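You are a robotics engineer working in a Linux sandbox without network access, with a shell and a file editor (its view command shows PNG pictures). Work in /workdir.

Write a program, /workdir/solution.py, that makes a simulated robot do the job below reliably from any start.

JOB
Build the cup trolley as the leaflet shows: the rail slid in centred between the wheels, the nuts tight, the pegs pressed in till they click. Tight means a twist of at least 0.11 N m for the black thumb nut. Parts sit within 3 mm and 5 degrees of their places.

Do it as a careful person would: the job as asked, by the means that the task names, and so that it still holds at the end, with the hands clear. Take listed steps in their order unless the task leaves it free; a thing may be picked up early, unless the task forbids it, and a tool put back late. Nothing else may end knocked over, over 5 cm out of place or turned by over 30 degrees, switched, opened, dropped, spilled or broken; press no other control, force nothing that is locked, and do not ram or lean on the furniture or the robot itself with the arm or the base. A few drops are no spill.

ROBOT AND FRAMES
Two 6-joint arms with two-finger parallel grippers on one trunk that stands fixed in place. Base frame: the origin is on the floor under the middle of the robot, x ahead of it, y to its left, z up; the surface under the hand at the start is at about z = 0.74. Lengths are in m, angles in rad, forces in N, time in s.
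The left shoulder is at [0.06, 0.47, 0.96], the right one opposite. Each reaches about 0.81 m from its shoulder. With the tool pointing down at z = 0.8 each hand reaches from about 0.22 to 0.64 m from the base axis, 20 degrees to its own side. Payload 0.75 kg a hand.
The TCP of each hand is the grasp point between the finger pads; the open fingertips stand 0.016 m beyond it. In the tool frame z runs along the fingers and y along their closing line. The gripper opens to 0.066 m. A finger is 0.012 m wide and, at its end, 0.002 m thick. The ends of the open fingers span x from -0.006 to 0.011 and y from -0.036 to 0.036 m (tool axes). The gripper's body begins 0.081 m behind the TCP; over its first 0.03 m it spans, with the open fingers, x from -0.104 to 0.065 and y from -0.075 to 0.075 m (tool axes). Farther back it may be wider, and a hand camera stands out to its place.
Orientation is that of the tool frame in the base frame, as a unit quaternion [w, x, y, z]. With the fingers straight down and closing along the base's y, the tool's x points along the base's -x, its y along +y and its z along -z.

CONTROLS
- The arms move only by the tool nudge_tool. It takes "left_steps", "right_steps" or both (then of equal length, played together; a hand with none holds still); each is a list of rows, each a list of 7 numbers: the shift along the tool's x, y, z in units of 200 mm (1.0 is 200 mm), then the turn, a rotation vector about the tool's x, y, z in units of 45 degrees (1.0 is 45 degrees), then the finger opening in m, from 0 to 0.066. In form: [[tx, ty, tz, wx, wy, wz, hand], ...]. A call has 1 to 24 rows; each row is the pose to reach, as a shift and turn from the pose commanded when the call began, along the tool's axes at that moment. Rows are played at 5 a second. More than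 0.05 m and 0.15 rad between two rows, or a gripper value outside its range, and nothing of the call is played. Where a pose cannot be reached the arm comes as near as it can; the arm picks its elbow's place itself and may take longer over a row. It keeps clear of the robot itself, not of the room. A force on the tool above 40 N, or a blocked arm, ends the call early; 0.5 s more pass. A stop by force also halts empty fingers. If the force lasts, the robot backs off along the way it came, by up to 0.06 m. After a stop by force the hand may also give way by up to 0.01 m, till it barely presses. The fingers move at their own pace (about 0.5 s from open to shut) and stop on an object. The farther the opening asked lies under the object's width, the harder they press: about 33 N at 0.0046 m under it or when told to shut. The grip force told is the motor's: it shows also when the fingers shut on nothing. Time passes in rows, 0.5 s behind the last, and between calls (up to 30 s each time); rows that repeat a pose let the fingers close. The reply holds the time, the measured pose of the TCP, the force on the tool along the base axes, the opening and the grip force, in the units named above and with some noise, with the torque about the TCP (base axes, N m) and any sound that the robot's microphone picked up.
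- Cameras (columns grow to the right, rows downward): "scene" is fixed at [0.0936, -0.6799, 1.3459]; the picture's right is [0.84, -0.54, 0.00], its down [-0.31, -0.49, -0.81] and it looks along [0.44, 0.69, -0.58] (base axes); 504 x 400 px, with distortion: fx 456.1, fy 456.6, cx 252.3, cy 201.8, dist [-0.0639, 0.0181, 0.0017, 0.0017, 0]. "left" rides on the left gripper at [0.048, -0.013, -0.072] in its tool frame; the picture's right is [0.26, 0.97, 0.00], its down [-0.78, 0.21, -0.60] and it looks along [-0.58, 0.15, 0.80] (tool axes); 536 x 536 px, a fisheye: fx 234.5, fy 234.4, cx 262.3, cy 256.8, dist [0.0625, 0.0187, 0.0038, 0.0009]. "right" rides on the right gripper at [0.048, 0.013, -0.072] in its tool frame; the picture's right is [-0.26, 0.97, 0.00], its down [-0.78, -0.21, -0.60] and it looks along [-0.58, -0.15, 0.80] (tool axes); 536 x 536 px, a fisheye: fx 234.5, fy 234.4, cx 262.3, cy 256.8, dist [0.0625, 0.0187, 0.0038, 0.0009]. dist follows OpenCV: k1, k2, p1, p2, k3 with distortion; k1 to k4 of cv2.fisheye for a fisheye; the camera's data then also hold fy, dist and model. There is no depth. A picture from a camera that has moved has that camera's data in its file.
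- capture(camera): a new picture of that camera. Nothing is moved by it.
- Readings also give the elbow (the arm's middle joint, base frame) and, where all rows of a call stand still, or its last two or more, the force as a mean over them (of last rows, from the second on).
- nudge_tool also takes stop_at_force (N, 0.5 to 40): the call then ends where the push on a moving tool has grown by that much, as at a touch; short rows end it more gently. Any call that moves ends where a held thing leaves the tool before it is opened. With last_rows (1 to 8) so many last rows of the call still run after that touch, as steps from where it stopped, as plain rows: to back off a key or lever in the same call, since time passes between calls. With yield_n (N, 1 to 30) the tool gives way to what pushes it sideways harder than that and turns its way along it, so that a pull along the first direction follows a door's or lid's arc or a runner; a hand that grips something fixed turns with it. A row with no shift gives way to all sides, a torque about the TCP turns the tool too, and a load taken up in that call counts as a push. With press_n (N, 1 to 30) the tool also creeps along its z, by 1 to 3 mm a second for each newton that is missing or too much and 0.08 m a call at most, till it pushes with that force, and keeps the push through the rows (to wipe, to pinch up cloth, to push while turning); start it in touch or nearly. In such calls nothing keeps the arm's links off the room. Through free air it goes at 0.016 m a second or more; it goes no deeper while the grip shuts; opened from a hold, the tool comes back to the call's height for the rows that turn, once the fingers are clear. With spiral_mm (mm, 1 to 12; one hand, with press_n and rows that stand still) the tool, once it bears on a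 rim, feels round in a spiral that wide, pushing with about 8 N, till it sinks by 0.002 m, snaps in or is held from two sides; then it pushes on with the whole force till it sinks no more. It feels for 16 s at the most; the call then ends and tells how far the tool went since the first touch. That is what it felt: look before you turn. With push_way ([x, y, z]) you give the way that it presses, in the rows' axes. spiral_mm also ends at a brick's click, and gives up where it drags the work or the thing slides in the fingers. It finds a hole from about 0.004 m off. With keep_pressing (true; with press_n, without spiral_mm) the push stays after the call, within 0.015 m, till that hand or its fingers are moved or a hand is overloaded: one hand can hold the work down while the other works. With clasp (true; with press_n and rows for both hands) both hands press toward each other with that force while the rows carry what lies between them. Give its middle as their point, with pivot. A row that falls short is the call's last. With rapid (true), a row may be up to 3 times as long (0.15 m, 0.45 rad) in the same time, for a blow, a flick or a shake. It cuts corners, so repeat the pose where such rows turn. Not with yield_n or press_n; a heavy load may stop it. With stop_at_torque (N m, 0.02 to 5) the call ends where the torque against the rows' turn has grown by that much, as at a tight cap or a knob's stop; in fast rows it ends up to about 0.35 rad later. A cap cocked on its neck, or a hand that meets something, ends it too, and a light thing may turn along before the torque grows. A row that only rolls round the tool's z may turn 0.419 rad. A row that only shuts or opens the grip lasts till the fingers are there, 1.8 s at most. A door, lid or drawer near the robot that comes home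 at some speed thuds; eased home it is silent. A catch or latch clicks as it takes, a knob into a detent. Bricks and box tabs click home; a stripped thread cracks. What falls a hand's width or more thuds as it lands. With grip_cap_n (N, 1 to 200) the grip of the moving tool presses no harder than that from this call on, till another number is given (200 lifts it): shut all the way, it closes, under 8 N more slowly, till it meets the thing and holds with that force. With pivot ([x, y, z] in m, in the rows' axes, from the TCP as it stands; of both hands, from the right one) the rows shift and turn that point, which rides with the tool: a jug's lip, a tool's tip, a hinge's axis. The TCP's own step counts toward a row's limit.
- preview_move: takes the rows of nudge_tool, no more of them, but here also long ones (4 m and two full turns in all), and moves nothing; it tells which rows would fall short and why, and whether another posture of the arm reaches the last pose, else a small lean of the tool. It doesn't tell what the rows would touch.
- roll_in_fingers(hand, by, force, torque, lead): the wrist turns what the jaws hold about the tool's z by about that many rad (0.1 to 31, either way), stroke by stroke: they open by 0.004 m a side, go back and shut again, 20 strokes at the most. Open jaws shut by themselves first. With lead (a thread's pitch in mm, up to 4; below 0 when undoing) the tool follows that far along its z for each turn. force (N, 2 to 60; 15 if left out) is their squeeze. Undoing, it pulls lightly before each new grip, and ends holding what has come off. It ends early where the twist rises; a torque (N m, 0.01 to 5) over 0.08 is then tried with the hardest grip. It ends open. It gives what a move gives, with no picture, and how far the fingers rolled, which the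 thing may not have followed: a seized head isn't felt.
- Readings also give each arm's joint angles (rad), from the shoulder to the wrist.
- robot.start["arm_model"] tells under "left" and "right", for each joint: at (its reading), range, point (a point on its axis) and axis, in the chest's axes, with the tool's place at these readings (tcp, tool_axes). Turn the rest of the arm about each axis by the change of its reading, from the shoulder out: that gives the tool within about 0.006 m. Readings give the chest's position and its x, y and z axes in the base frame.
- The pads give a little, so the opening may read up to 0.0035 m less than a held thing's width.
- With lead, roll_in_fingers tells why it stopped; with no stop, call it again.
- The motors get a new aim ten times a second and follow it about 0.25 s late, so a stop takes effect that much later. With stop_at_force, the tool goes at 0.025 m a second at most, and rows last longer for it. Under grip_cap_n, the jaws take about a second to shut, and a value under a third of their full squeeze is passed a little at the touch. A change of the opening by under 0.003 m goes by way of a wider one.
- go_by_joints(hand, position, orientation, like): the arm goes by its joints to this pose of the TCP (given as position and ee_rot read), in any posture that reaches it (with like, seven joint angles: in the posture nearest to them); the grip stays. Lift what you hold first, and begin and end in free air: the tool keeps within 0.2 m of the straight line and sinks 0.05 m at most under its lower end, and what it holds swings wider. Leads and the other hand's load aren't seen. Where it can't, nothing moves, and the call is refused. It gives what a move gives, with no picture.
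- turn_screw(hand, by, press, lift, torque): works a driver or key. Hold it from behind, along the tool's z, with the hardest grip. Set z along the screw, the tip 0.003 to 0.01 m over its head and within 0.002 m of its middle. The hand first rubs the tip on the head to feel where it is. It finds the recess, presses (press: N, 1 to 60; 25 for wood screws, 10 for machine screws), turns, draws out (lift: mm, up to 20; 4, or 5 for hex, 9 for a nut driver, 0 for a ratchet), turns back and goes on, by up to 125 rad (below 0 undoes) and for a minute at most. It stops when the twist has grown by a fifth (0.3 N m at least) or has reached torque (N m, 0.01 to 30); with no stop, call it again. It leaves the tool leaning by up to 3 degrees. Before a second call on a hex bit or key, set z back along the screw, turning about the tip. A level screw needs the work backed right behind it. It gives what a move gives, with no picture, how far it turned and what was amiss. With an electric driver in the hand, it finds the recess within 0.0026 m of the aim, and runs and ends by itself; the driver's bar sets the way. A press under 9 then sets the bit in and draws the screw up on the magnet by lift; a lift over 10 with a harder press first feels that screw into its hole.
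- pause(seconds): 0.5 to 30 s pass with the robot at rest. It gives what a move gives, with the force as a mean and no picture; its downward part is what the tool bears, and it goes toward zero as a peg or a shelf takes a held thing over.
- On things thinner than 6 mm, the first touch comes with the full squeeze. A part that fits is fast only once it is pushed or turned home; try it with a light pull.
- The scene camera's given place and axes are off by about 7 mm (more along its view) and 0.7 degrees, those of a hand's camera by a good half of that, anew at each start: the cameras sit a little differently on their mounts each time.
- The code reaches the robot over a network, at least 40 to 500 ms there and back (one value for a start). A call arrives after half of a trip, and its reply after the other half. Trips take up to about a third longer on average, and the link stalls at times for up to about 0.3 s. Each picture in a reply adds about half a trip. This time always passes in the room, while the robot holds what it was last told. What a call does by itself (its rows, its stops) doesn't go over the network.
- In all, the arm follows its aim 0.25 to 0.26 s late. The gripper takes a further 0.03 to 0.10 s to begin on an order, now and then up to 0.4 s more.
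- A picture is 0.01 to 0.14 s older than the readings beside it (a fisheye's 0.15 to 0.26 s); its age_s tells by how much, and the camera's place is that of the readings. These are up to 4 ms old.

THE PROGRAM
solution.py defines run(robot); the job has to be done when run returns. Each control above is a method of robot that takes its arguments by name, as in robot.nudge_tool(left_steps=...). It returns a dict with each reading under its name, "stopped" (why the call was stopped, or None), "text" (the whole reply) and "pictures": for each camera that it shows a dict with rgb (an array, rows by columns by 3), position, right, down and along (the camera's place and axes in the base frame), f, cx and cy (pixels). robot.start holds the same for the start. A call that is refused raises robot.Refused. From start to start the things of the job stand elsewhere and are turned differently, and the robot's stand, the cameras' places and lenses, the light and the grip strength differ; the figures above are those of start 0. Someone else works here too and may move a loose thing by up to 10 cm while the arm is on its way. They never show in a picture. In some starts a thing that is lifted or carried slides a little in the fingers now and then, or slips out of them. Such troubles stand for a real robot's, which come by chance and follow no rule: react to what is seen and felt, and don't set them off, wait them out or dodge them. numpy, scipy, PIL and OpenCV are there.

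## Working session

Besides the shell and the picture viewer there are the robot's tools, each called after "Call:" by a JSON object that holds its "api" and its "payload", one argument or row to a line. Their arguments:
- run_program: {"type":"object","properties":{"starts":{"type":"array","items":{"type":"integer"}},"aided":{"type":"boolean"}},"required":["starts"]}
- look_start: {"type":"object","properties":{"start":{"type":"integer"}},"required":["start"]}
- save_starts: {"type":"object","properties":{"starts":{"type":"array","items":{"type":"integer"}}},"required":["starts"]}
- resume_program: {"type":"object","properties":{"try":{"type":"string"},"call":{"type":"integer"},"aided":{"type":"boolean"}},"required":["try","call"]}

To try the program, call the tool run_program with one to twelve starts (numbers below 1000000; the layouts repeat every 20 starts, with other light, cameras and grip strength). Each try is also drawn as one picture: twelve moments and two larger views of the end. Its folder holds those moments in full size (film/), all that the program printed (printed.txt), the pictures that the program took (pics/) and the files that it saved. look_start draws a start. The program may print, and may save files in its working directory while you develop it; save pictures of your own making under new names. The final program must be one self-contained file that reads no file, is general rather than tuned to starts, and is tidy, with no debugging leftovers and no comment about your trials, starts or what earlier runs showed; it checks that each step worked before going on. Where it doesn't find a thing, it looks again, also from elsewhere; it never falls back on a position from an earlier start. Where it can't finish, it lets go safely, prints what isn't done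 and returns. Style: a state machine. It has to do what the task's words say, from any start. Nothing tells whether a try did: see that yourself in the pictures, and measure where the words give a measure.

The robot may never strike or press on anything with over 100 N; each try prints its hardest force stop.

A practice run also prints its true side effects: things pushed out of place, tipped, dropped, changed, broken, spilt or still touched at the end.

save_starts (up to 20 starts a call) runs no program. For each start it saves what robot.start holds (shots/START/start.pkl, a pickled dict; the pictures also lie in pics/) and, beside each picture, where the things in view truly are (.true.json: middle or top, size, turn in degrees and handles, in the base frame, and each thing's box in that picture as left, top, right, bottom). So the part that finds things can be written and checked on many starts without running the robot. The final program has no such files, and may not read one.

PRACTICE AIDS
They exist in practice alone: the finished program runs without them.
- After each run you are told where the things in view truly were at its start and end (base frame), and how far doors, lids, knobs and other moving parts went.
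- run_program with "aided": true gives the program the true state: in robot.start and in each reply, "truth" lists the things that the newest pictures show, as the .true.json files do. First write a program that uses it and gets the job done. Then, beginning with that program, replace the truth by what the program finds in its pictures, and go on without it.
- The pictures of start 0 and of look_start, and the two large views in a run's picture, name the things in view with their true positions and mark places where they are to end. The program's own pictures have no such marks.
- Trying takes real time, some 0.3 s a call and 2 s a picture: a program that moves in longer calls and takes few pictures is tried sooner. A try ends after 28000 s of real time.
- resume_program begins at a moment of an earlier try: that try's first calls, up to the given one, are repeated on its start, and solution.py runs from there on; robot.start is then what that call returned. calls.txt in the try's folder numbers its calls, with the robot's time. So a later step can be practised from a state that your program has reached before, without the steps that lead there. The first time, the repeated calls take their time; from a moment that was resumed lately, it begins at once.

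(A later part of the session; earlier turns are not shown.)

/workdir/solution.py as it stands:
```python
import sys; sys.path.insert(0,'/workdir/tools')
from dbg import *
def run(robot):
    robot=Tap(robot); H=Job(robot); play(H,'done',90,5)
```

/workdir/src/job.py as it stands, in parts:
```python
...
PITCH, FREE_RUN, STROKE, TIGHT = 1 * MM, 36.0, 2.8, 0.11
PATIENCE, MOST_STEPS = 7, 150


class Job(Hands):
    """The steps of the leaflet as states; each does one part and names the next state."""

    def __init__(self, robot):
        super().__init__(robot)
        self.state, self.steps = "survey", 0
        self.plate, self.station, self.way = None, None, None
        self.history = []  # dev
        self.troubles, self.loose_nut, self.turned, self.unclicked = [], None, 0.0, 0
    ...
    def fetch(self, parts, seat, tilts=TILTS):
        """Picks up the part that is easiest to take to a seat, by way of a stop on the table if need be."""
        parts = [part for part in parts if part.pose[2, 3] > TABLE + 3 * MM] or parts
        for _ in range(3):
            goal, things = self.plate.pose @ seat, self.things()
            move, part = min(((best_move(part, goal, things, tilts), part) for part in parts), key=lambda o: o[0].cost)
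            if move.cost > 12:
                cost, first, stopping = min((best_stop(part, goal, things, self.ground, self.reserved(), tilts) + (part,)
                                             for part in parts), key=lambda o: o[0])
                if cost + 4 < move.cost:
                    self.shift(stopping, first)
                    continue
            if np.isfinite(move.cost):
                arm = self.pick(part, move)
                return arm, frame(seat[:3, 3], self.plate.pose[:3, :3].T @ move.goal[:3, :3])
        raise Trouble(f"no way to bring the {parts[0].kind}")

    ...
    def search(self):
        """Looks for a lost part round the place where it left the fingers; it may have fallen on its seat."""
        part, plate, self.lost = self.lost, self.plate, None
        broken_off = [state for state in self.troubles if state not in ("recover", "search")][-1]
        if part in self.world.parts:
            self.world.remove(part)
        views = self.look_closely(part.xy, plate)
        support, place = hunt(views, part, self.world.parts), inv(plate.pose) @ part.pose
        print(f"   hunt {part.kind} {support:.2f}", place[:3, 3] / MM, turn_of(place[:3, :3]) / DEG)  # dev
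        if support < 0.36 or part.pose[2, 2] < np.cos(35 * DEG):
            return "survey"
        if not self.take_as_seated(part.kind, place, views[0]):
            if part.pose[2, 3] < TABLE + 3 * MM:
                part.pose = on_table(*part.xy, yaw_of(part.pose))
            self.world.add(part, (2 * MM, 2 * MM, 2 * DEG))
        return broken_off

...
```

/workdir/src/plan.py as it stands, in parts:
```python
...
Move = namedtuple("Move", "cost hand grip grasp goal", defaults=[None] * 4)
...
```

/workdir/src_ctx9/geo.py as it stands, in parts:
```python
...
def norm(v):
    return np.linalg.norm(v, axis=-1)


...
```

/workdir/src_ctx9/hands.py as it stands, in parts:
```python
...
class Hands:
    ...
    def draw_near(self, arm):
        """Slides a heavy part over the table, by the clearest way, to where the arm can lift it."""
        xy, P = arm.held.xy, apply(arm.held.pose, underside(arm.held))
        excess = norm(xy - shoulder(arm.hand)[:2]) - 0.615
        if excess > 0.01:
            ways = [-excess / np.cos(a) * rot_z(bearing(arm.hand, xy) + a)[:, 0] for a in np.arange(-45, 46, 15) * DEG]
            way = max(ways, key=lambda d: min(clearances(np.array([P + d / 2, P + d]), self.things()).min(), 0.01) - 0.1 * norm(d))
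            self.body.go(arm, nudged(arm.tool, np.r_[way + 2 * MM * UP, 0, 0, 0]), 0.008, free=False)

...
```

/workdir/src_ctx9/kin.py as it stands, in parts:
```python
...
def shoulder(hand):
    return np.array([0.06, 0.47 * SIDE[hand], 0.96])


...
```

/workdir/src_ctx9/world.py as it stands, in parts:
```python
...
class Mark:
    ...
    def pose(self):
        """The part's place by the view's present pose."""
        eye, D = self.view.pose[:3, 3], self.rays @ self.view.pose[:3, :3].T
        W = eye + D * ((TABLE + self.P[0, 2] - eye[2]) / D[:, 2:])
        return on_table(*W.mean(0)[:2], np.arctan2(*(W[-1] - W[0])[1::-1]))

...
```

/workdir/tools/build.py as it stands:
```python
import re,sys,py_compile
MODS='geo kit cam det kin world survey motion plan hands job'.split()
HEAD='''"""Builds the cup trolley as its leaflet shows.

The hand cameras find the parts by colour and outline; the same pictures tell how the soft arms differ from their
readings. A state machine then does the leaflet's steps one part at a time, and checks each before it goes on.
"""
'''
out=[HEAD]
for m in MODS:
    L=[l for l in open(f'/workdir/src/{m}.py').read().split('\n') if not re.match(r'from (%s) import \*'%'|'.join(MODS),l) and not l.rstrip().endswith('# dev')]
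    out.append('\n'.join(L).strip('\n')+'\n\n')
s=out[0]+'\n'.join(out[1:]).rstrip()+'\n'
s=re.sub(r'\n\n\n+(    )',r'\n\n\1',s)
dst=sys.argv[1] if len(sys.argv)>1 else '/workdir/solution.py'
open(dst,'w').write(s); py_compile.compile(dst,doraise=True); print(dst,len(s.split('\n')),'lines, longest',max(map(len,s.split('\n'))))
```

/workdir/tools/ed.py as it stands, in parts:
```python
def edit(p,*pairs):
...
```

```bash
cd /workdir; export PYTHONPATH=$PYTHONPATH:/workdir/tools; cat > /tmp/e1.py <<'EOF'
from ed import edit
edit('src/hands.py',
('''        excess = norm(xy - shoulder(arm.hand)[:2]) - 0.615
        if excess > 0.01:''','''        excess = norm(xy - shoulder(arm.hand)[:2]) - 0.585
        if excess > 0.01:'''))
edit('src/job.py',
('''PATIENCE, MOST_STEPS = 7, 150

''','''PATIENCE, MOST_STEPS = 7, 150


def leans(part):
    return part.pose[2, 2] < np.cos(8 * DEG)


def lies_flat(part):
    return part.pose[2, 3] < TABLE + 3 * MM and not leans(part)

'''),
('''by way of a stop on the table if need be."""
        parts = [part for part in parts if part.pose[2, 3] > TABLE + 3 * MM] or parts
''','''by way of a stop on the table if it is far or leans."""
        parts = [part for part in parts if not lies_flat(part)] or parts
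'''),
('''            if move.cost > 12:
''','''            move = Move(np.inf) if leans(part) else move
            if move.cost > 12:
'''),
('''np.cos(35 * DEG)''','''np.cos(50 * DEG)'''),
('''            if part.pose[2, 3] < TABLE + 3 * MM:
                part.pose = on_table''','''            if lies_flat(part):
                part.pose = on_table'''))
EOF
python3 /tmp/e1.py; cat src/survey.py src/world.py
```

```text
from world import *


# ---------------------------------------------------------------- the first look round

SURE, LIKELY = 0.8, 0.62


def pair_up(world, marks, search, gate):
    """Gives each mark the part that it shows, after the common shift that explains most marks."""
    places = [mark.pose()[:2, 3] for mark in marks]
    offers = [(k, part, part.xy - places[k]) for k, mark in enumerate(marks) for part in world.of_kind(mark.kind)
              if norm(part.xy - places[k]) < search + 3 * gate]
    best, chosen = -1, {}
    for anchor, _, shift in [o for o in offers if norm(o[2]) < search] + [(None, None, np.zeros(2))]:
        pairs, worth = {}, -(norm(shift) / max(search, MM)) ** 2 / 2
        for k, part, d in sorted(offers, key=lambda o: norm(o[2] - shift)):
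            slack = gate * (2.5 if LOOKS[part.kind][2] else 1)
            slack += 0 if anchor is None else 0.08 * norm(places[k] - places[anchor])
            if norm(d - shift) < slack and k not in pairs and part not in pairs.values():
                pairs[k] = part
                worth += marks[k].score ** 3 * (1 - (norm(d - shift) / slack) ** 2 / 2)
        if worth > best:
            best, chosen = worth, pairs
    for k, mark in enumerate(marks):
        mark.part = chosen.get(k)


def map_marks(world, views, search):
    """Puts on the map whatever the views' colours show, one view after the other."""
    def fit(reaches):
        world.solve(views, [mark for view in views for mark in view.marks if mark.part], reaches)

    def adopt(view):
        for mark in view.marks:
            if mark.part is None and mark.score > SURE:
                mark.part = world.add(Part(mark.kind, mark.pose()), 3 * LOOSE)

    for view in views:
        for mark in view.marks:
            mark.part = None
    for view in views:
        pair_up(world, [mark for mark in view.marks if mark.score > SURE - 0.1], search, 0.009)
        fit((20, 10, 5))
        pair_up(world, view.marks, 0, 0.009)
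        adopt(view)
        fit((5, 3))
    for _ in range(2):
        for part in world.parts[::-1]:
            twins = [other for other in world.of_kind(part.kind) if other is not part]
            if any(norm(other.xy - part.xy) < 0.8 * MM * LOOKS[part.kind][0][1] for other in twins):
                world.remove(part)
        for view in views:
            pair_up(world, view.marks, 0, 0.009)
        fit((4, 3, 2))


def tape_line(views):
    """The yellow tape that marks off the other kit, as y at x = 0.45 and its slope."""
    xy = bench_grid((0.25, 0.2), (0.68, 0.6))
    seen, tape = np.zeros((2,) + xy.shape[:2])
    for view in views:
        px = view.pixels(at_height(xy, 0))
        seen += view.shows(px)
        tape += view.shows(px) * classes(view.sample(view.colours, px))["tape"]
    tape = cv2.blur(tape / np.maximum(seen, 1), (5, 1))
    lines = []
    for slope in np.arange(-0.3, 0.31, 0.02):
        steps = np.round(slope * (xy[:, 0, 0] - 0.45) / CELL).astype(int)
        along = np.mean([np.roll(row, -step) for row, step in zip(tape, steps)], 0)
        lines.append((along.max(), xy[0, along.argmax(), 1], slope))
    strength, y, slope = max(lines)
    return (y, slope) if strength > 0.25 else (BENCH[1, 1], 0.0)


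class Ground:
    """Where the table was seen bare, and how high what stands elsewhere may be."""

    def __init__(self, views):
        self.xy = bench_grid()
        votes = np.zeros(self.xy.shape[:2])
        for view in views:
            px = view.pixels(at_height(self.xy, 0))
            look = classes(view.sample(view.colours, px))
            near = norm(at_height(self.xy, 0) - view.pose[:3, 3]) < 0.55
            votes = np.maximum(votes, view.shows(px) * near * np.maximum(look["table"], look["tape"]))
        self.bare = cv2.medianBlur((votes > 0.6).astype(np.uint8), 3)
        self.tape = tape_line(views)

    def cells(self, image, xy):
        at = np.clip(np.round((xy - BENCH[0]) / CELL).astype(int), 0, np.array(image.shape) - 1)
        return image[at[..., 0], at[..., 1]]

    def bare_round(self, part):
        """The share of bare table round a part."""
        P = at_height(bench_grid(part.xy - 0.13, part.xy + 0.13, 3 * MM), 0)
        return self.cells(self.bare, P[np.abs(part.distance(P) - 10 * MM) < 4 * MM][:, :2]).mean()

    def raise_walls(self, parts):
        """What is neither bare table nor a part, far back or beyond the tape, is taken to stand tall."""
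        covered = np.min([part.distance(at_height(self.xy, 0)) for part in parts], 0) < 8 * MM
        self.table = cv2.morphologyEx(self.bare | covered, cv2.MORPH_CLOSE, np.ones((7, 7), np.uint8))
        self.inside = CELL * cv2.distanceTransform(np.uint8(self.table * (self.ours(self.xy) > 0)), cv2.DIST_L2, 5)
        before = self.table[np.abs(self.xy[:, 0, 0] - 0.42) < 0.14].mean(0) > 0.6
        back = (self.table == 0) & (self.xy[..., 0] > 0.56) & (self.ours(self.xy) > -0.1) & (before | (self.xy[..., 1] > 0))
        run = np.zeros(back.shape, np.float32)
        for k in range(1, len(run)):
            run[k] = back[k] * (run[k - 1] + CELL)
        walls = np.maximum(np.minimum(2.5 * run, 0.22), 0.07 * (self.table == 0) * (self.ours(self.xy) < 0))
        self.walls = cv2.dilate(walls.astype(np.float32), np.ones((3, 11), np.uint8))

    def distance(self, P):
        """How far points lie over the leaflet and the other kit."""
        walls = self.cells(self.walls, P[..., :2])
        return np.where(walls > 0, P[..., 2] - TABLE - walls, np.inf)

    def ours(self, xy):
        """How far points lie on this side of the tape."""
        return self.tape[0] + self.tape[1] * (xy[..., 0] - 0.45) - xy[..., 1]


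def worth(part, views, outlines, known, misses):
    """How sure it is that a part is what it seems: by colour, or by its outline if it was known; less where a close look missed it."""
    scores = sorted(mark.score for view in views for mark in view.marks if mark.part is part)[::-1] + [0, 0]
    support = sorted(outline.support() for outline in outlines if outline.part is part)[::-1] + [0, 0]
    by_colour = (0.7 * scores[0] + 0.3 * scores[1]) * (0.5 + 0.3 * support[0] + 0.2 * support[1])
    missed = sum(miss.kind == part.kind and norm(miss.xy - part.xy) < 0.015 for miss in misses)
    return max(by_colour, 0.75 * support[1] * (part in known)) * 0.8 ** missed


def sift(world, worths, wanted, trolley):
    """Keeps the surest parts of each kind, and none that lies within a larger one."""
    kept = []
    for kind in ("plate", "deck", "rail", "holder", "pad", "wheel", "nut", "spacer"):
        for part in sorted(world.of_kind(kind), key=worths.get, reverse=True):
            part.worth = worths[part]  # dev
            if part in trolley or (worths[part] > 0.5 and sum(other.kind == kind for other in kept) < wanted[kind]
                                   and all(other.distance(part.pose[:3, 3]) > 4 * MM for other in kept)):
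                kept.append(part)
            else:
                world.remove(part)


def find_pegs(world, views, count):
    """Puts on the map the pegs that stand in the holder."""
    pegs = [Part("peg", holder.pose @ frame((x, 0, 0))) for holder in world.of_kind("holder") for x in PEG_ROW]
    support = {peg: max(outline.support() * ramp(len(outline.P), 10, 35) for outline in (Outline(view, peg, pegs) for view in views))
               for peg in pegs}
    for peg in sorted(pegs, key=support.get, reverse=True)[:count]:
        print(f"   peg {support[peg]:.2f}")  # dev
        if support[peg] > 0.4:
            world.add(peg, (2 * MM, 2 * MM, 0.1))


def survey(world, views, wanted, trolley, misses):
    """Finds the loose parts, the trolley if it is begun, and the arms' errors in views from above; gives the ground."""
    for part in world.of_kind("peg"):
        world.remove(part)
    known = world.parts[:]
    for part in known:
        world.add(part, (5 * MM, 5 * MM, 5 * DEG))
    for view in views:
        view.marks = [mark for mark in view.marks if not any(part.covers(mark, view) for part in trolley)]
    map_marks(world, views, 0.01 if known else 0.07)
    ground = Ground(views)
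    for part in world.parts[:]:
        if part not in known and (ground.ours(part.xy) < -0.13 or ground.bare_round(part) < 0.6):
            world.remove(part)
    for reaches in ((5, 4, 3), (3, 2, 2), (2, 2)):
        outlines = [outline for view in views for outline in world.outlines(view)]
        marks = [mark for view in views for mark in view.marks if mark.part in world.parts]
        world.solve(views, outlines + marks, reaches)
        if reaches[0] == 3:
            worths = {part: worth(part, views, outlines, known, misses) for part in world.parts}
            sift(world, {part: worths[part] * (0.8 if ground.ours(part.xy) < -15 * MM else 1) for part in worths}, wanted, trolley)
    world.commit()
    ground.raise_walls(world.parts)
    find_pegs(world, views, wanted["peg"])
    return ground


def likeness(view, part):
    """Whether a view shows a part's own colour within its outline, from 0 to 1."""
    P = Outline(view, part).P
    if len(P) < 8:
        return 0.0
    middle = (0, 0, P[:, 2].mean())
    look = classes(view.sample(view.colours, view.pixels(apply(part.pose, middle + 0.82 * (P - middle)))))
    own = {"nut": "dark", "pad": "wood", "deck": "blue", "peg": "yellow"}.get(part.kind)
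    return ramp(np.mean(look[own] if own else look["grey"] * (1 - 0.8 * look["dark"])), 0.1, 0.4)


def hunt(views, part, others):
    """Finds where a part that fell has come to rest, by edges that the other parts don't explain; gives the support."""
    for view in views:
        view.colours = colours(view)
        view.strike_out(np.vstack([view.pixels(apply(other.pose, Outline(view, other, others, 1).P)) for other in others]))
    far, turn = (0.096, 0) if part.kind in ROUND else (0.024, 10 * DEG)
    leans = [(0, 0)] if part.kind in ROUND else [(0, 0), (0, 0.1), (0, -0.1)] + [(0.2, 0), (-0.2, 0)] * (part.kind == "deck")
    offers, fits, R = [], [], rot_z(yaw_of(part.pose))
    for xy in bench_grid(part.xy - far, part.xy + far + MM, 0.024).reshape(-1, 2):
        near = min(other.distance(at_height(xy, 0)) for other in others) < part.radius
        for height in np.arange(0, 0.051, 0.0125)[:5 if near else 1]:
            for lean in leans[:None if height else 1]:
                part.pose = frame(at_height(xy, height), R @ spin((*lean, 0)))
                for outline in [Outline(view, part) for view in views[:2]]:
                    if len(outline.P) > 15:
                        score, pose = outline.search(12 * MM, turn)
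                        offers.append((score * (0.5 + likeness(outline.view, Part(part.kind, pose))), pose))
    for _, pose in sorted(offers, key=lambda offer: -offer[0])[:25]:
        part.pose = pose
        fit_alone(views, part, others, pose, np.repeat((6 * MM, 10 * DEG), 3), (9, 7, 5, 4, 3, 3, 2, 2))
        fits.append((np.mean([Outline(view, part).support() * likeness(view, part) for view in views]) * part.pose[2, 2], part.pose))
    support, part.pose = max(fits, key=lambda fit: fit[0], default=(0, part.pose))
    return support
from kin import *


# ---------------------------------------------------------------- what is known of the table

SLIP = np.array([0.7 * MM] * 3 + [0.15 * DEG] * 3)
LOOSE = np.array([0.03, 0.03, 0.3])


class Part:
    """A thing of the kit, or several that are joined."""

    def __init__(self, kind, pose):
        self.kind, self.pose, self.shape = kind, pose, SHAPES[kind]
        self.joined = []
        self.radius = 0.125 if kind in ("plate", "deck", "rail") else 0.06 if kind in ("holder", "peg") else 0.03

    @property
    def xy(self):
        return self.pose[:2, 3]

    def join(self, kind, place):
        self.joined.append((kind, place))
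        self.shape = self.shape.joined(SHAPES[kind], place)

    def take_off(self, kind):
        """Takes the last joined part of a kind off again; gives its place."""
        joined, self.joined, self.shape = self.joined, [], SHAPES[self.kind]
        last = joined.pop(max(k for k, (other, _) in enumerate(joined) if other == kind))
        for other in joined:
            self.join(*other)
        return last[1]

    def has(self, kind):
        """The places of the joined parts of a kind."""
        return [place for other, place in self.joined if other == kind]

    def turn_round(self):
        """Names the other end of a long part its front."""
        half, joined = frame(R=rot_z(np.pi)), self.joined
        self.pose, self.joined, self.shape = self.pose @ half, [], SHAPES[self.kind]
        for kind, place in joined:
            self.join(kind, half @ place)

    def state(self):
        return np.r_[self.xy, yaw_of(self.pose)]

    def distance(self, P):
        return self.shape.distance(apply(inv(self.pose), P))

    def covers(self, mark, view):
        """Whether a mark of a view lies on this part."""
        eye, spot = apply(inv(self.pose), [view.pose[:3, 3], mark.pose()[:3, 3] + mark.P[0, 2] * UP])
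        return self.shape.hides((eye + (spot - eye) * eye[2] / (eye[2] - spot[2]))[None], eye, -3 * MM)[0]


class Outline:
    """The edge points of a part that a view shows."""

    def __init__(self, view, part, others=(), spacing=2.5):
        self.view, self.part = view, part
        eye = view.pose[:3, 3]
        step = spacing * norm(part.pose[:3, 3] - eye) / view.focal[0]
        P, T = part.shape.contour(apply(inv(part.pose), eye), step)
        W = apply(part.pose, P)
        keep = view.shows(view.pixels(W))
        for other in others:
            if other is not part and keep.any() and self.may_hide(other, W[keep], eye):
                back = inv(other.pose)
                keep[keep] = ~other.shape.hides(apply(back, W[keep]), apply(back, eye), -0.5 * MM)
        self.P, self.T = P[keep], T[keep]

    @staticmethod
    def may_hide(other, W, eye):
        return norm(np.cross(unit(W - eye), other.pose[:3, 3] - eye)).min() < other.radius + 0.01

    def project(self):
        return self.view.project(inv(self.view.pose) @ self.part.pose, self.P, self.T)

    def measure(self, reach):
        """World points, their normals in the picture, the edges' offsets from them, and weights."""
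        px, normal = self.project()
        offset, strength = self.view.edge_offsets(px, normal, reach)
        w = 4 * ramp(strength, 1.5, 9) / (1 + (3 * offset / reach) ** 2) ** 2 * min(1, np.sqrt(30 / len(px)))
        return apply(self.part.pose, self.P), normal, offset, w

    def search(self, shift, turn):
        """The part's pose, within a level shift and turn, that puts most points on edges; before it, its score."""
        view, pose, best = self.view, self.part.pose, (-1, None)
        side = np.linspace(-shift, shift, 21)
        shifts = np.stack(np.meshgrid(side, side, [0]), -1).reshape(-1, 1, 3)
        every = slice(None, None, 1 + len(self.P) // 120)
        for a in np.linspace(-turn, turn, 1 + 2 * int(turn / DEG)):
            seen = inv(view.pose) @ pose @ frame(R=rot_z(a))
            normal = view.project(seen, self.P[every], self.T[every])[1]
            px = view.lens(apply(seen, self.P[every]) + shifts @ view.pose[:3, :3])
            score = np.mean(np.sqrt(np.minimum(view.contrast(px, normal), 10)) * view.shows(px), 1)
            if score.max() > best[0]:
                best = (score.max(), nudged(pose, np.r_[shifts[score.argmax(), 0], 0, 0, a]))
        return best

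    def support(self):
        """The share of the points that lie on an edge."""
        if len(self.P) < 8:
            return 0.0
        offset, strength = self.view.edge_offsets(*self.project(), 2)
        return float(np.mean(ramp(strength, 1.5, 4) * ramp(np.abs(offset), 1.4, 0.7)))


def fit_alone(views, part, others, pivot, spread, reaches):
    """Fits one part's whole pose to views; spread tells, in a frame on the part, how far it may have moved."""
    axes = block_diag(pivot[:3, :3], pivot[:3, :3])
    known = axes @ np.diag(np.asarray(spread, float) ** -2) @ axes.T
    start, fixed = pivot, inv(pivot) @ part.pose
    for reach in reaches:
        H, b = known, -known @ gap(start, pivot)
        for outline in [Outline(view, part, others) for view in views]:
            if len(outline.P) >= 8:
                W, normal, offset, w = outline.measure(reach)
                g = outline.view.pull(W, normal)
                J = np.c_[g, np.cross(W - pivot[:3, 3], g)]
                H, b = H + J.T @ (w[:, None] * J), b + J.T @ (w * offset)
        pivot = nudged(pivot, np.linalg.solve(H, b))
        part.pose = pivot @ fixed
    return np.mean([Outline(view, part, others).support() for view in views])


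class Mark:
    """Where a view's colours showed a part."""

    def __init__(self, view, kind, score, pose):
        self.view, self.kind, self.score, self.part = view, kind, score, None
        size, height, turns = LOOKS[kind]
        self.P = MM * np.array([(x * size[0] / 3, 0, height) for x in ((-1, 1) if turns else (0,))])
        self.rays = unit(apply(inv(view.pose) @ pose, self.P))

    def pose(self):
        """The part's place by the view's present pose."""
        eye, D = self.view.pose[:3, 3], self.rays @ self.view.pose[:3, :3].T
        W = eye + D * ((TABLE + self.P[0, 2] - eye[2]) / D[:, 2:])
        return on_table(*W.mean(0)[:2], np.arctan2(*(W[-1] - W[0])[1::-1]))

    def measure(self, reach):
        W, px = apply(self.part.pose, self.P), self.view.lens(self.rays)
        miss = min((px[::way] - self.view.pixels(W) for way in (1, -1)), key=np.linalg.norm)
        w = (0.1 if len(W) > 1 else 1.0) / (1 + (norm(miss) / reach) ** 2)
        return np.repeat(W, 2, 0), np.tile(np.eye(2), (len(W), 1)), miss.ravel(), np.repeat(w, 2)


class World:
    """The parts on the table and both arms' errors, estimated together from the pictures."""

    def __init__(self):
        self.arms = {hand: Calibration(hand) for hand in SIDE}
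        self.parts = []
        self.cov = block_diag(*[arm.prior() for arm in self.arms.values()])
        self.mean, self.fitted = self.state(), None

    def state(self):
        return np.concatenate([arm.errors for arm in self.arms.values()] + [part.state() for part in self.parts])

    def slot(self, part):
        return 16 + 3 * self.parts.index(part) + np.arange(3)

    def of_kind(self, kind):
        return [part for part in self.parts if part.kind == kind]

    def add(self, part, spread=LOOSE):
        """Puts a part on the map at its present pose, or anew if it is there already."""
        if part in self.parts:
            self.remove(part)
        self.parts.append(part)
        self.mean, self.cov = np.r_[self.mean, part.state()], block_diag(self.cov, np.diag(np.square(spread)))
        return part

    def remove(self, part):
        keep = np.delete(np.arange(len(self.mean)), self.slot(part))
        self.mean, self.cov = self.mean[keep], self.cov[np.ix_(keep, keep)]
        self.parts.remove(part)

    def locate(self, view):
        arm = self.arms[view.hand]
        view.tool = arm.tool(view.q, view.slip)
        view.pose = view.tool @ arm.mount

    def solve(self, views, clues, reaches):
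        """Fits arms, parts and the views' own small errors to marks or outlines."""
        n, known = len(self.mean), np.linalg.inv(self.cov)
        prior = block_diag(known, *[np.diag(SLIP ** -2)] * len(views))
        joints = [jacobian(v.hand, v.q) @ self.arms[v.hand].effects(v.q) for v in views]
        for reach in reaches:
            drift = self.state() - self.mean
            drift[18::3] = wrapped(drift[18::3])
            H, b = prior.copy(), -prior @ np.concatenate([drift] + [view.slip for view in views])
            for clue in clues:
                view, part, k = clue.view, clue.part, views.index(clue.view)
                W, normal, offset, w = clue.measure(reach)
                g = view.pull(W, normal)
                by_tool = -np.c_[g, np.cross(W - view.tool[:3, 3], g)]
                J = np.c_[by_tool @ joints[k], g[:, :2], np.cross(W - part.pose[:3, 3], g)[:, 2], by_tool]
                at = np.r_[8 * list(SIDE).index(view.hand) + np.arange(8), self.slot(part), n + 6 * k + np.arange(6)]
                H[np.ix_(at, at)] += J.T @ (w[:, None] * J)
                b[at] += J.T @ (w * offset)
            x = np.linalg.solve(H, b)
            for arm, step in zip(self.arms.values(), x[:16].reshape(2, 8)):
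                arm.errors = arm.errors + step
            for part, step in zip(self.parts, x[16:n].reshape(-1, 3)):
                part.pose = nudged(part.pose, np.r_[step[:2], 0, 0, 0, step[2]])
            for view, step in zip(views, x[n:].reshape(-1, 6)):
                view.slip = view.slip + step
                self.locate(view)
            self.fitted = H

    def commit(self):
        """Takes the last fit as what is known from now on."""
        n = len(self.mean)
        wander = np.r_[np.full(16, 0.01 * DEG), np.tile([0.05 * MM, 0.05 * MM, 0.03 * DEG], len(self.parts))]
        self.mean, self.cov = self.state(), np.linalg.inv(self.fitted)[:n, :n] + np.diag(wander ** 2)

    def outlines(self, view, held=()):
        """The outlines of all parts that a view shows well enough."""
        eye = view.pose[:3, 3]
        near = [part for part in self.parts if norm(part.pose[:3, 3] - eye) < 0.45]
        found = [Outline(view, part, self.parts + list(held)) for part in near]
        return [outline for outline in found if len(outline.P) >= 8]
```

```bash
cd /workdir; export PYTHONPATH=$PYTHONPATH:/workdir/tools; python3 tools/build.py; wc solution.py; head -40 solution.py
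```

```text
/workdir/solution.py 2302 lines, longest 138
  2301  14164 110589 solution.py
"""Builds the cup trolley as its leaflet shows.

The hand cameras find the parts by colour and outline; the same pictures tell how the soft arms differ from their
readings. A state machine then does the leaflet's steps one part at a time, and checks each before it goes on.
"""
import gc
from collections import namedtuple
from contextlib import suppress
from functools import partial

import cv2
import numpy as np
from scipy.linalg import block_diag
from scipy.spatial import cKDTree
from scipy.spatial.transform import Rotation

MM = 1e-3
DEG = np.pi / 180
UP = np.array([0.0, 0.0, 1.0])
TABLE = 0.74


# ---------------------------------------------------------------- geometry

def spin(v):
    return cv2.Rodrigues(np.asarray(v, float))[0]


def turn_of(R):
    return Rotation.from_matrix(R).as_rotvec()


def rot_z(a):
    c, s = np.cos(a), np.sin(a)
    return np.array([[c, -s, 0], [s, c, 0], [0, 0, 1]])


def rot_y(a):
    c, s = np.cos(a), np.sin(a)
    return np.array([[c, 0, s], [0, 1, 0], [-s, 0, c]])
```

Call:
{"api": "run_program", "payload": {
  "starts": [93,88]
}}

```text
start 93: the program ran to its end; ended at 2176 s after 1010 calls; force stops 0; side effects: none; picture: runs/032_start93/film.png
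truly, at the start (base frame, m): black axle plate middle [0.483, -0.122, 0.768], turned -91.0 degrees; aluminium spacer middle [0.409, -0.238, 0.744], turned 144.0 degrees; white rail wheel middle [0.596, -0.184, 0.748], turned -113.0 degrees; aluminium spacer middle [0.283, -0.19, 0.744], turned -143.0 degrees; white rail wheel middle [0.53, -0.262, 0.748], turned -105.0 degrees; aluminium spacer middle [0.345, -0.449, 0.744], turned 90.0 degrees; white rail wheel middle [0.484, -0.404, 0.748], turned -60.0 degrees; aluminium spacer middle [0.415, -0.313, 0.744], turned -137.0 degrees; white rail wheel middle [0.507, -0.32, 0.748], turned -81.0 degrees; slotted aluminium rail middle [0.355, -0.298, 0.75], turned -88.0 degrees; blue trolley deck middle [0.567, 0.159, 0.752], turned 14.0 degrees; cork cup pad middle [0.336, 0.244, 0.748], turned -69.0 degrees; black thumb nut middle [0.358, 0.114, 0.747], turned -81.0 degrees; black thumb nut middle [0.546, -0.007, 0.747], turned -83.0 degrees; black thumb nut middle [0.441, 0.057, 0.747], turned -80.0 degrees; black thumb nut middle [0.378, -0.122, 0.747], turned -65.0 degrees
truly, at the end (base frame, m): black axle plate middle [0.409, 0.108, 0.768], turned -83.0 degrees; white rail wheel middle [0.391, 0.049, 0.769], turned 0.0 degrees; white rail wheel middle [0.442, 0.056, 0.769], turned -164.0 degrees; slotted aluminium rail middle [0.409, 0.109, 0.768], turned -83.0 degrees; blue trolley deck middle [0.409, 0.107, 0.79], turned -83.0 degrees; cork cup pad middle [0.409, 0.107, 0.799], turned -62.0 degrees; black thumb nut middle [0.442, 0.056, 0.797], turned 35.0 degrees; black thumb nut middle [0.391, 0.049, 0.797], turned 54.0 degrees; yellow cup peg middle [0.45, 0.112, 0.81], turned 9.0 degrees; yellow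 cup peg middle [0.393, 0.069, 0.81], turned -99.0 degrees; yellow cup peg middle [0.359, -0.066, 0.758], turned -58.0 degrees; cracked chamber middle [0.352, 0.455, 0.764], turned -90.0 degrees; chrome chamber top middle [0.357, 0.365, 0.747], turned -90.0 degrees; new clear chamber middle [0.502, 0.28, 0.764], turned -90.0 degrees; red scrap tray middle [0.517, 0.585, 0.752], turned -90.0 degrees; cork spigot nut middle [0.582, 0.285, 0.76], turned -90.0 degrees
spacers: the fingers missed the spacer
rail: the hand doesn't reach so far
pegs: the peg isn't where it was
pegs: the peg isn't where it was
pegs: the peg isn't where it was
pegs: the peg isn't where it was
pegs: the peg isn't where it was
pegs: the peg isn't where it was
pegs: the peg isn't where it was
pegs: the peg isn't where it was
not done: 1 x peg

start 88: the program ran to its end; ended at 2702 s after 1161 calls; force stops 0; side effects: none; picture: runs/032_start88/film.png
truly, at the start (base frame, m): black axle plate middle [0.478, -0.096, 0.768], turned -90.0 degrees; aluminium spacer middle [0.557, -0.099, 0.744], turned -82.0 degrees; white rail wheel middle [0.568, -0.178, 0.748], turned -113.0 degrees; aluminium spacer middle [0.443, 0.012, 0.744], turned 57.0 degrees; white rail wheel middle [0.468, -0.319, 0.748], turned -87.0 degrees; aluminium spacer middle [0.293, -0.165, 0.744], turned 108.0 degrees; white rail wheel middle [0.529, -0.361, 0.748], turned -100.0 degrees; aluminium spacer middle [0.574, -0.281, 0.744], turned 84.0 degrees; white rail wheel middle [0.671, -0.167, 0.748], turned -88.0 degrees; slotted aluminium rail middle [0.335, -0.298, 0.75], turned -122.0 degrees; blue trolley deck middle [0.563, 0.125, 0.752], turned 5.0 degrees; cork cup pad middle [0.33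, -0.095, 0.748], turned 40.0 degrees; black thumb nut middle [0.335, 0.219, 0.747], turned -120.0 degrees; black thumb nut middle [0.394, 0.155, 0.747], turned -105.0 degrees; black thumb nut middle [0.552, -0.011, 0.747], turned -92.0 degrees; black thumb nut middle [0.348, -0.024, 0.747], turned -110.0 degrees
truly, at the end (base frame, m): black axle plate middle [0.319, -0.092, 0.768], turned -97.0 degrees; white rail wheel middle [0.286, -0.144, 0.769], turned 146.0 degrees; aluminium spacer middle [0.286, -0.144, 0.756], turned 67.0 degrees; white rail wheel middle [0.352, -0.039, 0.769], turned -106.0 degrees; white rail wheel middle [0.337, -0.15, 0.769], turned -124.0 degrees; slotted aluminium rail middle [0.319, -0.092, 0.768], turned -97.0 degrees; blue trolley deck middle [0.319, -0.091, 0.79], turned -97.0 degrees; cork cup pad middle [0.319, -0.091, 0.799], turned 34.0 degrees; black thumb nut middle [0.3, -0.033, 0.797], turned -55.0 degrees; black thumb nut middle [0.286, -0.144, 0.797], turned -30.0 degrees; black thumb nut middle [0.337, -0.15, 0.797], turned 40.0 degrees; black thumb nut middle [0.351, -0.039, 0.797], turned -10.0 degrees; yellow cup peg middle [0.347, 0.09, 0.774], turned -66.0 degrees; yellow cup peg middle [0.438, -0.023, 0.767], turned -83.0 degrees; yellow cup peg middle [0.36, -0.097, 0.81], turned -162.0 degrees; cracked chamber middle [0.352, 0.505, 0.764], turned -90.0 degrees
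nuts: the nut isn't where it was
pegs: the peg doesn't go in
pegs: the peg doesn't go in
pegs: the peg doesn't go in
pegs: the peg doesn't go in
pegs: the peg doesn't go in
recover: the peg doesn't go in
pegs: the peg isn't where it was
pegs: the peg isn't where it was
pegs: the peg isn't where it was
not done: 2 x peg
```

View /workdir/runs/032_start93/film.png

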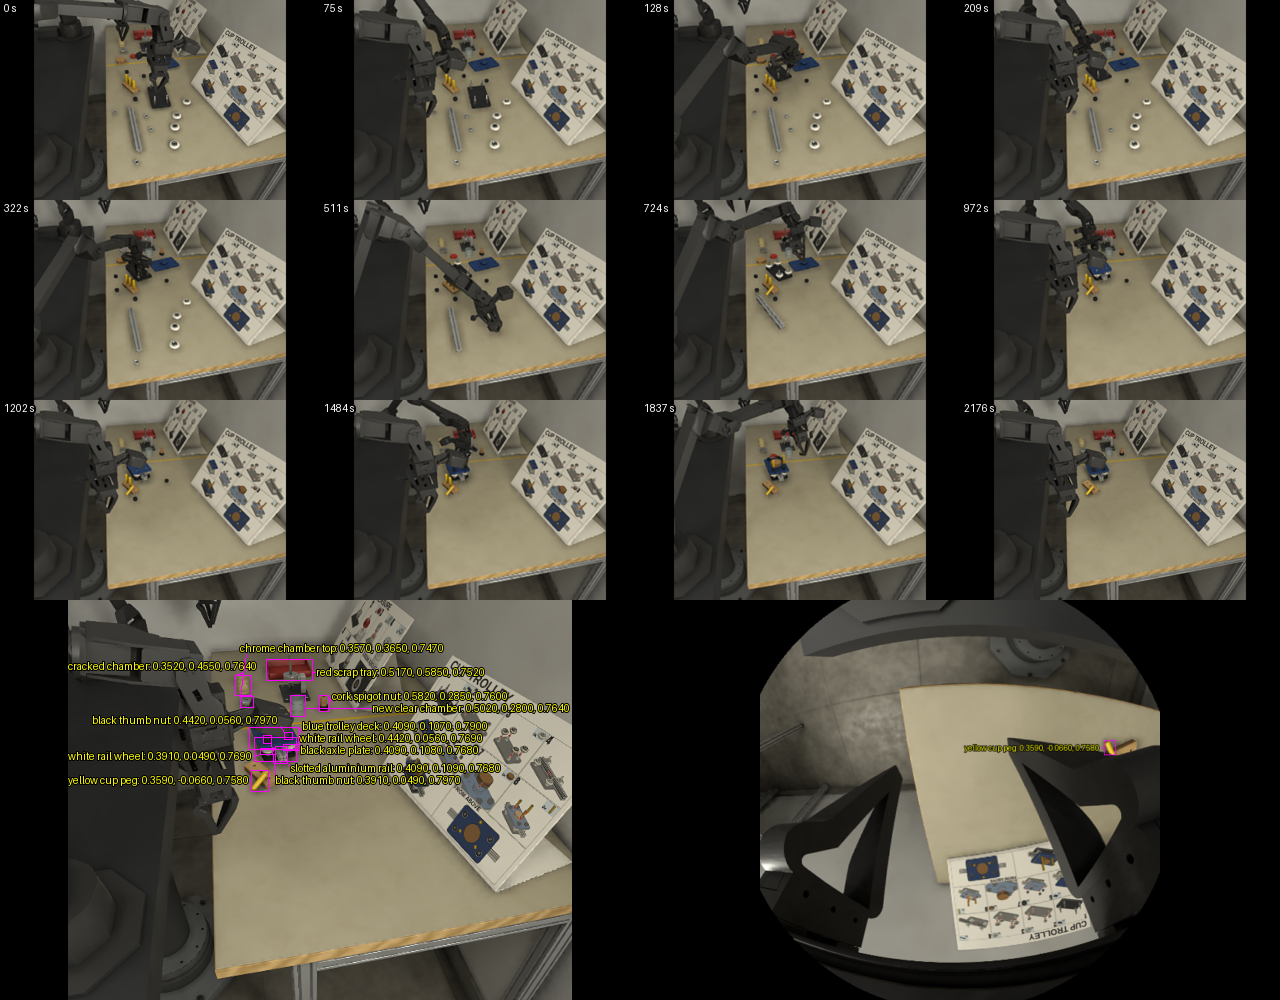

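View /workdir/runs/032_start88/film.png

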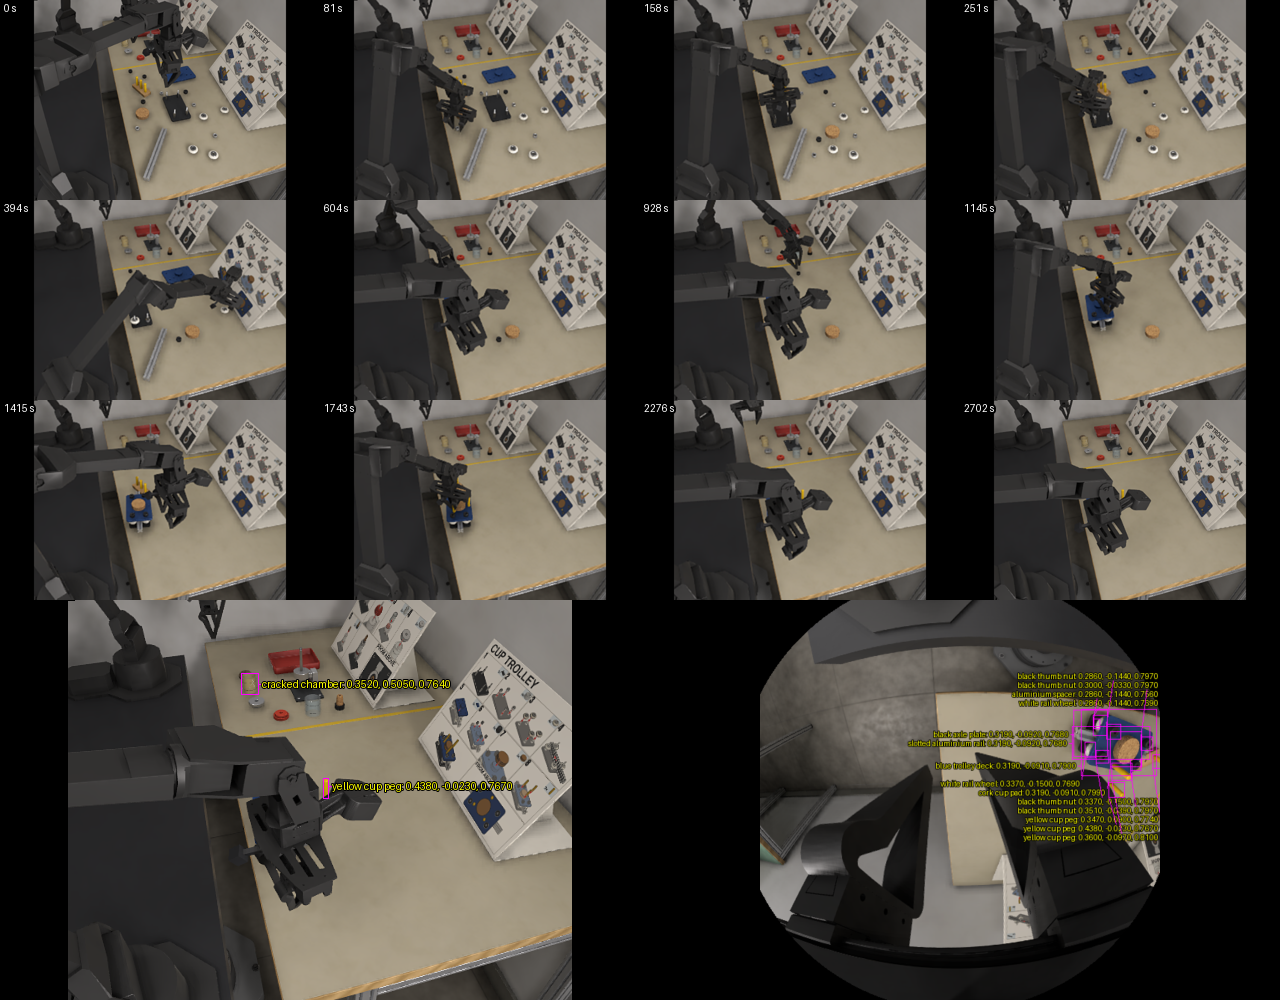

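```bash
cd /workdir; ls runs/032_start93 | head; ls runs/032_start93/pics | wc -l; ls runs/032_start93/pics | tail -5; head -5 runs/032_start93/calls.txt; tail -5 runs/032_start93/calls.txt; cat tools/dev.py tools/dbg.py
```

```text
calls.txt
film
film.png
pics
printed.txt
solution.py
488
991_left.png
993_left.json
993_left.png
998_right.json
998_right.png
1 3.2 s nudge_tool
2 4.1 s go_by_joints
3 7.8 s nudge_tool
4 8.0 s capture
5 11.6 s nudge_tool
1006 2167.9 s nudge_tool
1007 2168.0 s capture
1008 2169.6 s nudge_tool
1009 2174.2 s nudge_tool
1010 2175.2 s nudge_tool
import sys; sys.path.insert(0,'/workdir/src')
import pickle, numpy as np, time, os, traceback
class Tap:
    """logs every call and reply"""
    def __init__(s,robot):
        s._r=robot; s.base=0; s.start=robot.start; s.Refused=robot.Refused; s.n=0; s.f=open('calls.pkl','wb'); s.truth={}
        pickle.dump(('start',{},dict(robot.start)),s.f); s.see(robot.start); s.last=robot.start
    def see(s,r):
        if r.get('truth'): s.truth=r['truth']
    def __getattr__(s,name):
        if name.startswith('_'): raise AttributeError(name)
        def call(**kw):
            s.n+=1
            try: r=getattr(s._r,name)(**kw)
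            except s.Refused as e:
                print('REFUSED',name,e); pickle.dump((name,kw,str(e)),s.f); raise
            pickle.dump((name,kw,dict(r)),s.f); s.f.flush(); s.see(r)
            if 'clock' in r: s.last=r
            if r.get('stopped'): print('STOPPED',s.n,r['stopped'])
            return r
        return call
def calls(run):
    out=[]
    with open(f'/workdir/runs/{run}/calls.pkl','rb') as f:
        while True:
            try: out.append(pickle.load(f))
            except EOFError: return out
class Replay:
    """plays a log back to the program, whatever it asks"""
    class Refused(Exception): pass
    class End(BaseException): pass
    def __init__(s,run,n=0): s.log=calls(run); s.start=s.last=s.log[0][2]; s.n=n; s.truth=s.start.get('truth')
    def __getattr__(s,name):
        if name.startswith('_'): raise AttributeError(name)
        def call(**kw):
            s.n+=1
            if s.n>=len(s.log) or s.log[s.n][0]!=name: raise s.End(f'call {s.n} {name}')
            r=s.log[s.n][2]
            if isinstance(r,str): raise s.Refused(r)
            if 'clock' in r: s.last=r
            if r.get('truth'): s.truth=r['truth']
            return r
        return call
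import sys; sys.path.insert(0,'/workdir/tools')
from dev import *
from du import crop, grid, NAME
from job import *
import copy
np.set_printoptions(linewidth=200,suppress=True,precision=1)
def overlay(H,view,name,extra=(),c=(262,215),half=150,sc=3):
    held=[a.held for a in H.arms.values() if a.held and a.hand==view.hand]
    O=H.world.outlines(view,held); pts=[np.vstack([o.project()[0] for o in O]) if O else [],np.vstack([Outline(view,p).project()[0] for p in held+list(extra)]) if held or extra else []]
    cv2.imwrite(f'o_{name}.png',crop(view,c,half,sc,pts,gamma=0.75))
def tr(robot,kinds=None,near=None,r=0.13):
    out=[]
    for t in robot.truth or []:
        k=NAME.get(t['name'],t['name'])
        if (kinds is None or k in kinds) and (near is None or norm(np.array(t['centre'][:2])-near[:2])<r): out.append(f"{k}{np.round((np.array(t['centre'])-[0,0,TABLE])*1e3).astype(int).tolist()}y{t['yaw']:.0f}t{t['tilt']}".replace(' ',''))
    return ' '.join(out)
def save(H,tag=''):
    r=H.body.robot; H.body.robot=None; rep=H.body.reply; H.body.reply=None
    pickle.dump(H,open(f'state{r.n+r.base}.pkl','wb')); H.body.robot=r; H.body.reply=rep; print('==',r.n+r.base,tag,'t',round(r.last['clock']))
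def load(robot,run,n):
    H=pickle.load(open(f'/workdir/runs/{run}/state{n}.pkl','rb')); H.body.robot=robot
    if robot: robot.base=n
    H.troubles=[]; H.history=[]; H.steps=0; H.loose_nut=getattr(H,'loose_nut',None); H.body.clicked=False; H.misses=getattr(H,"misses",[]); H.unclicked=0
    for p in H.world.parts+[a.held for a in H.arms.values() if a.held]:
        J=getattr(p,'joined',[]); p.joined=[]; p.shape=SHAPES[p.kind]
        for j in J: p.join(*j)
    return H
_look=Hands.look
def look(self,arm,*loose,**kw):
    r=self.body.robot; g0=arm.grasp; p0=[p.pose for p in loose]; snap=self.body.snap; got=[]
    self.body.snap=lambda a:(got.append(snap(a)),got[-1])[1]
    try: v=_look(self,arm,*loose,**kw)
    finally:
        del self.body.snap; v=got[-1]; n=r.n+r.base
        with open('looks.pkl','ab') as f: pickle.dump(dict(n=r.n,hand=v.hand,tool=v.tool,mount=arm.calibration.mount,opening=v.opening,parts=[(p.kind,p.pose,list(p.joined)) for p in self.world.parts],held=(arm.held.kind,arm.held.pose) if arm.held else None),f)
        sup=getattr(v,'support',{}); s=f' L{n} {arm.hand[0]}'
        for p,q in zip(loose,p0): d=gap(q,p.pose); s+=f' {p.kind} {sup.get(p,0):.2f} {np.r_[d[:2]/MM,d[5]/DEG]}'
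        if arm.held: d=gap(g0,arm.grasp); s+=f' held {getattr(v,"held",0):.2f} {np.r_[d[:3]/MM,d[3:]/DEG]} w{arm.width*1e3:.1f}'
        print(s+(' T '+tr(r,['rail','deck','plate']) if arm.held and arm.held.kind in ('rail','deck') else '')); overlay(self,v,f'{n}')
    return v
Hands.look=look
_th=Hands.take_hold
def take_hold(self,part,move):
    if move.hand: T=part.pose@move.grasp; print(f' take {part.kind} {part.xy*1e3} {move.hand} cost {move.cost:.1f} tilt {np.arccos(min(1,-T[2,2]))/DEG:.0f} head {wrapped(yaw_of(T)+np.pi-bearing(move.hand,part.xy))/DEG:.0f}')
    return _th(self,part,move)
Hands.take_hold=take_hold
def play(H,until='done',steps=99,limit=4):
    r=H.body.robot
    out=sys.stdout; sys.stdout=open('log.txt','a',buffering=1); t0=time.process_time(); w0=time.time()
    try:
        for _ in range(steps):
            if H.state==until or len(H.history)>limit: break
            H.step(); save(H,H.state)
            if H.plate and r.truth: print('  T',tr(r,None,H.plate.xy,0.075))
    except Exception: traceback.print_exc(file=sys.stdout); print(traceback.format_exc()[-300:],file=out)
    sys.stdout=out; print(H.state,H.history,'cpu',round(time.process_time()-t0),'wall',round(time.time()-w0))

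RES={}
def start(robot,table):
    """resumed runs find their saved state by the clock"""
    t=robot.start['clock']
    if t<1: return Job(robot)
    best=None
    for run,n in table:
        for l in open(f'/workdir/runs/{run}/calls.txt'):
            if l.split()[0]==str(n) and (best is None or abs(float(l.split()[1])-t)<best[0]): best=(abs(float(l.split()[1])-t),run,n)
    print('resume',best); return load(robot,*best[1:])
```

```bash
cd /workdir; ls -l --time-style=full-iso runs/032_start93 runs/032_start88 | cut -c1-120; ls -l --time-style=full-iso runs/032_start93/pics | awk '{print $7,$9}' | sed -n '2p;100p;200p;300p;400p;480p'; ls -ld --time-style=full-iso runs/031_start6* runs/031_start7*; uptime; free -m; ps aux --sort=-%cpu | head -5
```

```text
runs/032_start88:
total 1288
-rw-r--r-- 1 agent agent   26556 1970-01-01 00:00:00.000000000 +0000 calls.txt
drwxr-xr-x 2 agent agent    4096 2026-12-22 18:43:56.458961368 +0000 film
-rw-r--r-- 1 agent agent 1144493 1970-01-01 00:00:00.000000000 +0000 film.png
drwxr-xr-x 2 agent agent   20480 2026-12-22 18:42:19.030156471 +0000 pics
-rw-r--r-- 1 agent agent     321 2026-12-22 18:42:27.621829334 +0000 printed.txt
-rw-r--r-- 1 agent agent  110589 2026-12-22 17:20:42.979253618 +0000 solution.py

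runs/032_start93:
total 1288
-rw-r--r-- 1 agent agent   22946 1970-01-01 00:00:00.000000000 +0000 calls.txt
drwxr-xr-x 2 agent agent    4096 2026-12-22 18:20:01.303080451 +0000 film
-rw-r--r-- 1 agent agent 1147819 1970-01-01 00:00:00.000000000 +0000 film.png
drwxr-xr-x 2 agent agent   20480 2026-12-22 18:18:49.883699382 +0000 pics
-rw-r--r-- 1 agent agent     357 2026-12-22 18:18:56.568358663 +0000 printed.txt
-rw-r--r-- 1 agent agent  110589 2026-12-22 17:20:43.092684787 +0000 solution.py
00:00:00.000000000 000_left.json
00:00:00.000000000 1055_right.json
00:00:00.000000000 314_left.json
00:00:00.000000000 477_left.json
00:00:00.000000000 891_right.json
00:00:00.000000000 986_left.json
drwxr-xr-x 4 agent agent 4096 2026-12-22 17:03:28.606860891 +0000 runs/031_start63
drwxr-xr-x 4 agent agent 4096 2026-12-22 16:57:19.416792150 +0000 runs/031_start64
drwxr-xr-x 4 agent agent 4096 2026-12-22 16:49:33.114820950 +0000 runs/031_start68
drwxr-xr-x 4 agent agent 4096 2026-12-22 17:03:20.962860526 +0000 runs/031_start69
drwxr-xr-x 4 agent agent 4096 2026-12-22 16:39:30.514792142 +0000 runs/031_start73
drwxr-xr-x 4 agent agent 4096 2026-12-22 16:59:35.006849724 +0000 runs/031_start74
drwxr-xr-x 4 agent agent 4096 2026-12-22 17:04:53.734864961 +0000 runs/031_start75
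drwxr-xr-x 4 agent agent 4096 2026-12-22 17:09:39.342878615 +0000 runs/031_start77
drwxr-xr-x 4 agent agent 4096 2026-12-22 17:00:23.658852050 +0000 runs/031_start78
drwxr-xr-x 4 agent agent 4096 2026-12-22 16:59:29.930849481 +0000 runs/031_start79
 18:44:38 up  6:33,  0 users,  load average: 0.07, 0.11, 0.09
               total        used        free      shared  buff/cache   available
Mem:            3984         389        2871          13         971        3594
Swap:              0           0           0
USER       PID %CPU %MEM    VSZ   RSS TTY      STAT START   TIME COMMAND
root         1  0.4  0.3  66068 13788 ?        S<Ll 12:11   1:54 /process_api --firecracker-init --addr 0.0.0.0:2024 --max-ws-buffer-size 32768 --block-local-connections --log-vsock-port 5002 --control-vsock-port 5001 --listen-vsock-port 2024 --tcp-readiness-only --auth-required
root      7072  0.3  0.0      0     0 ?        I    15:36   0:39 [kdamond.0]
root        51  0.2  0.0      0     0 ?        S    12:11   1:07 [kswapd0]
```

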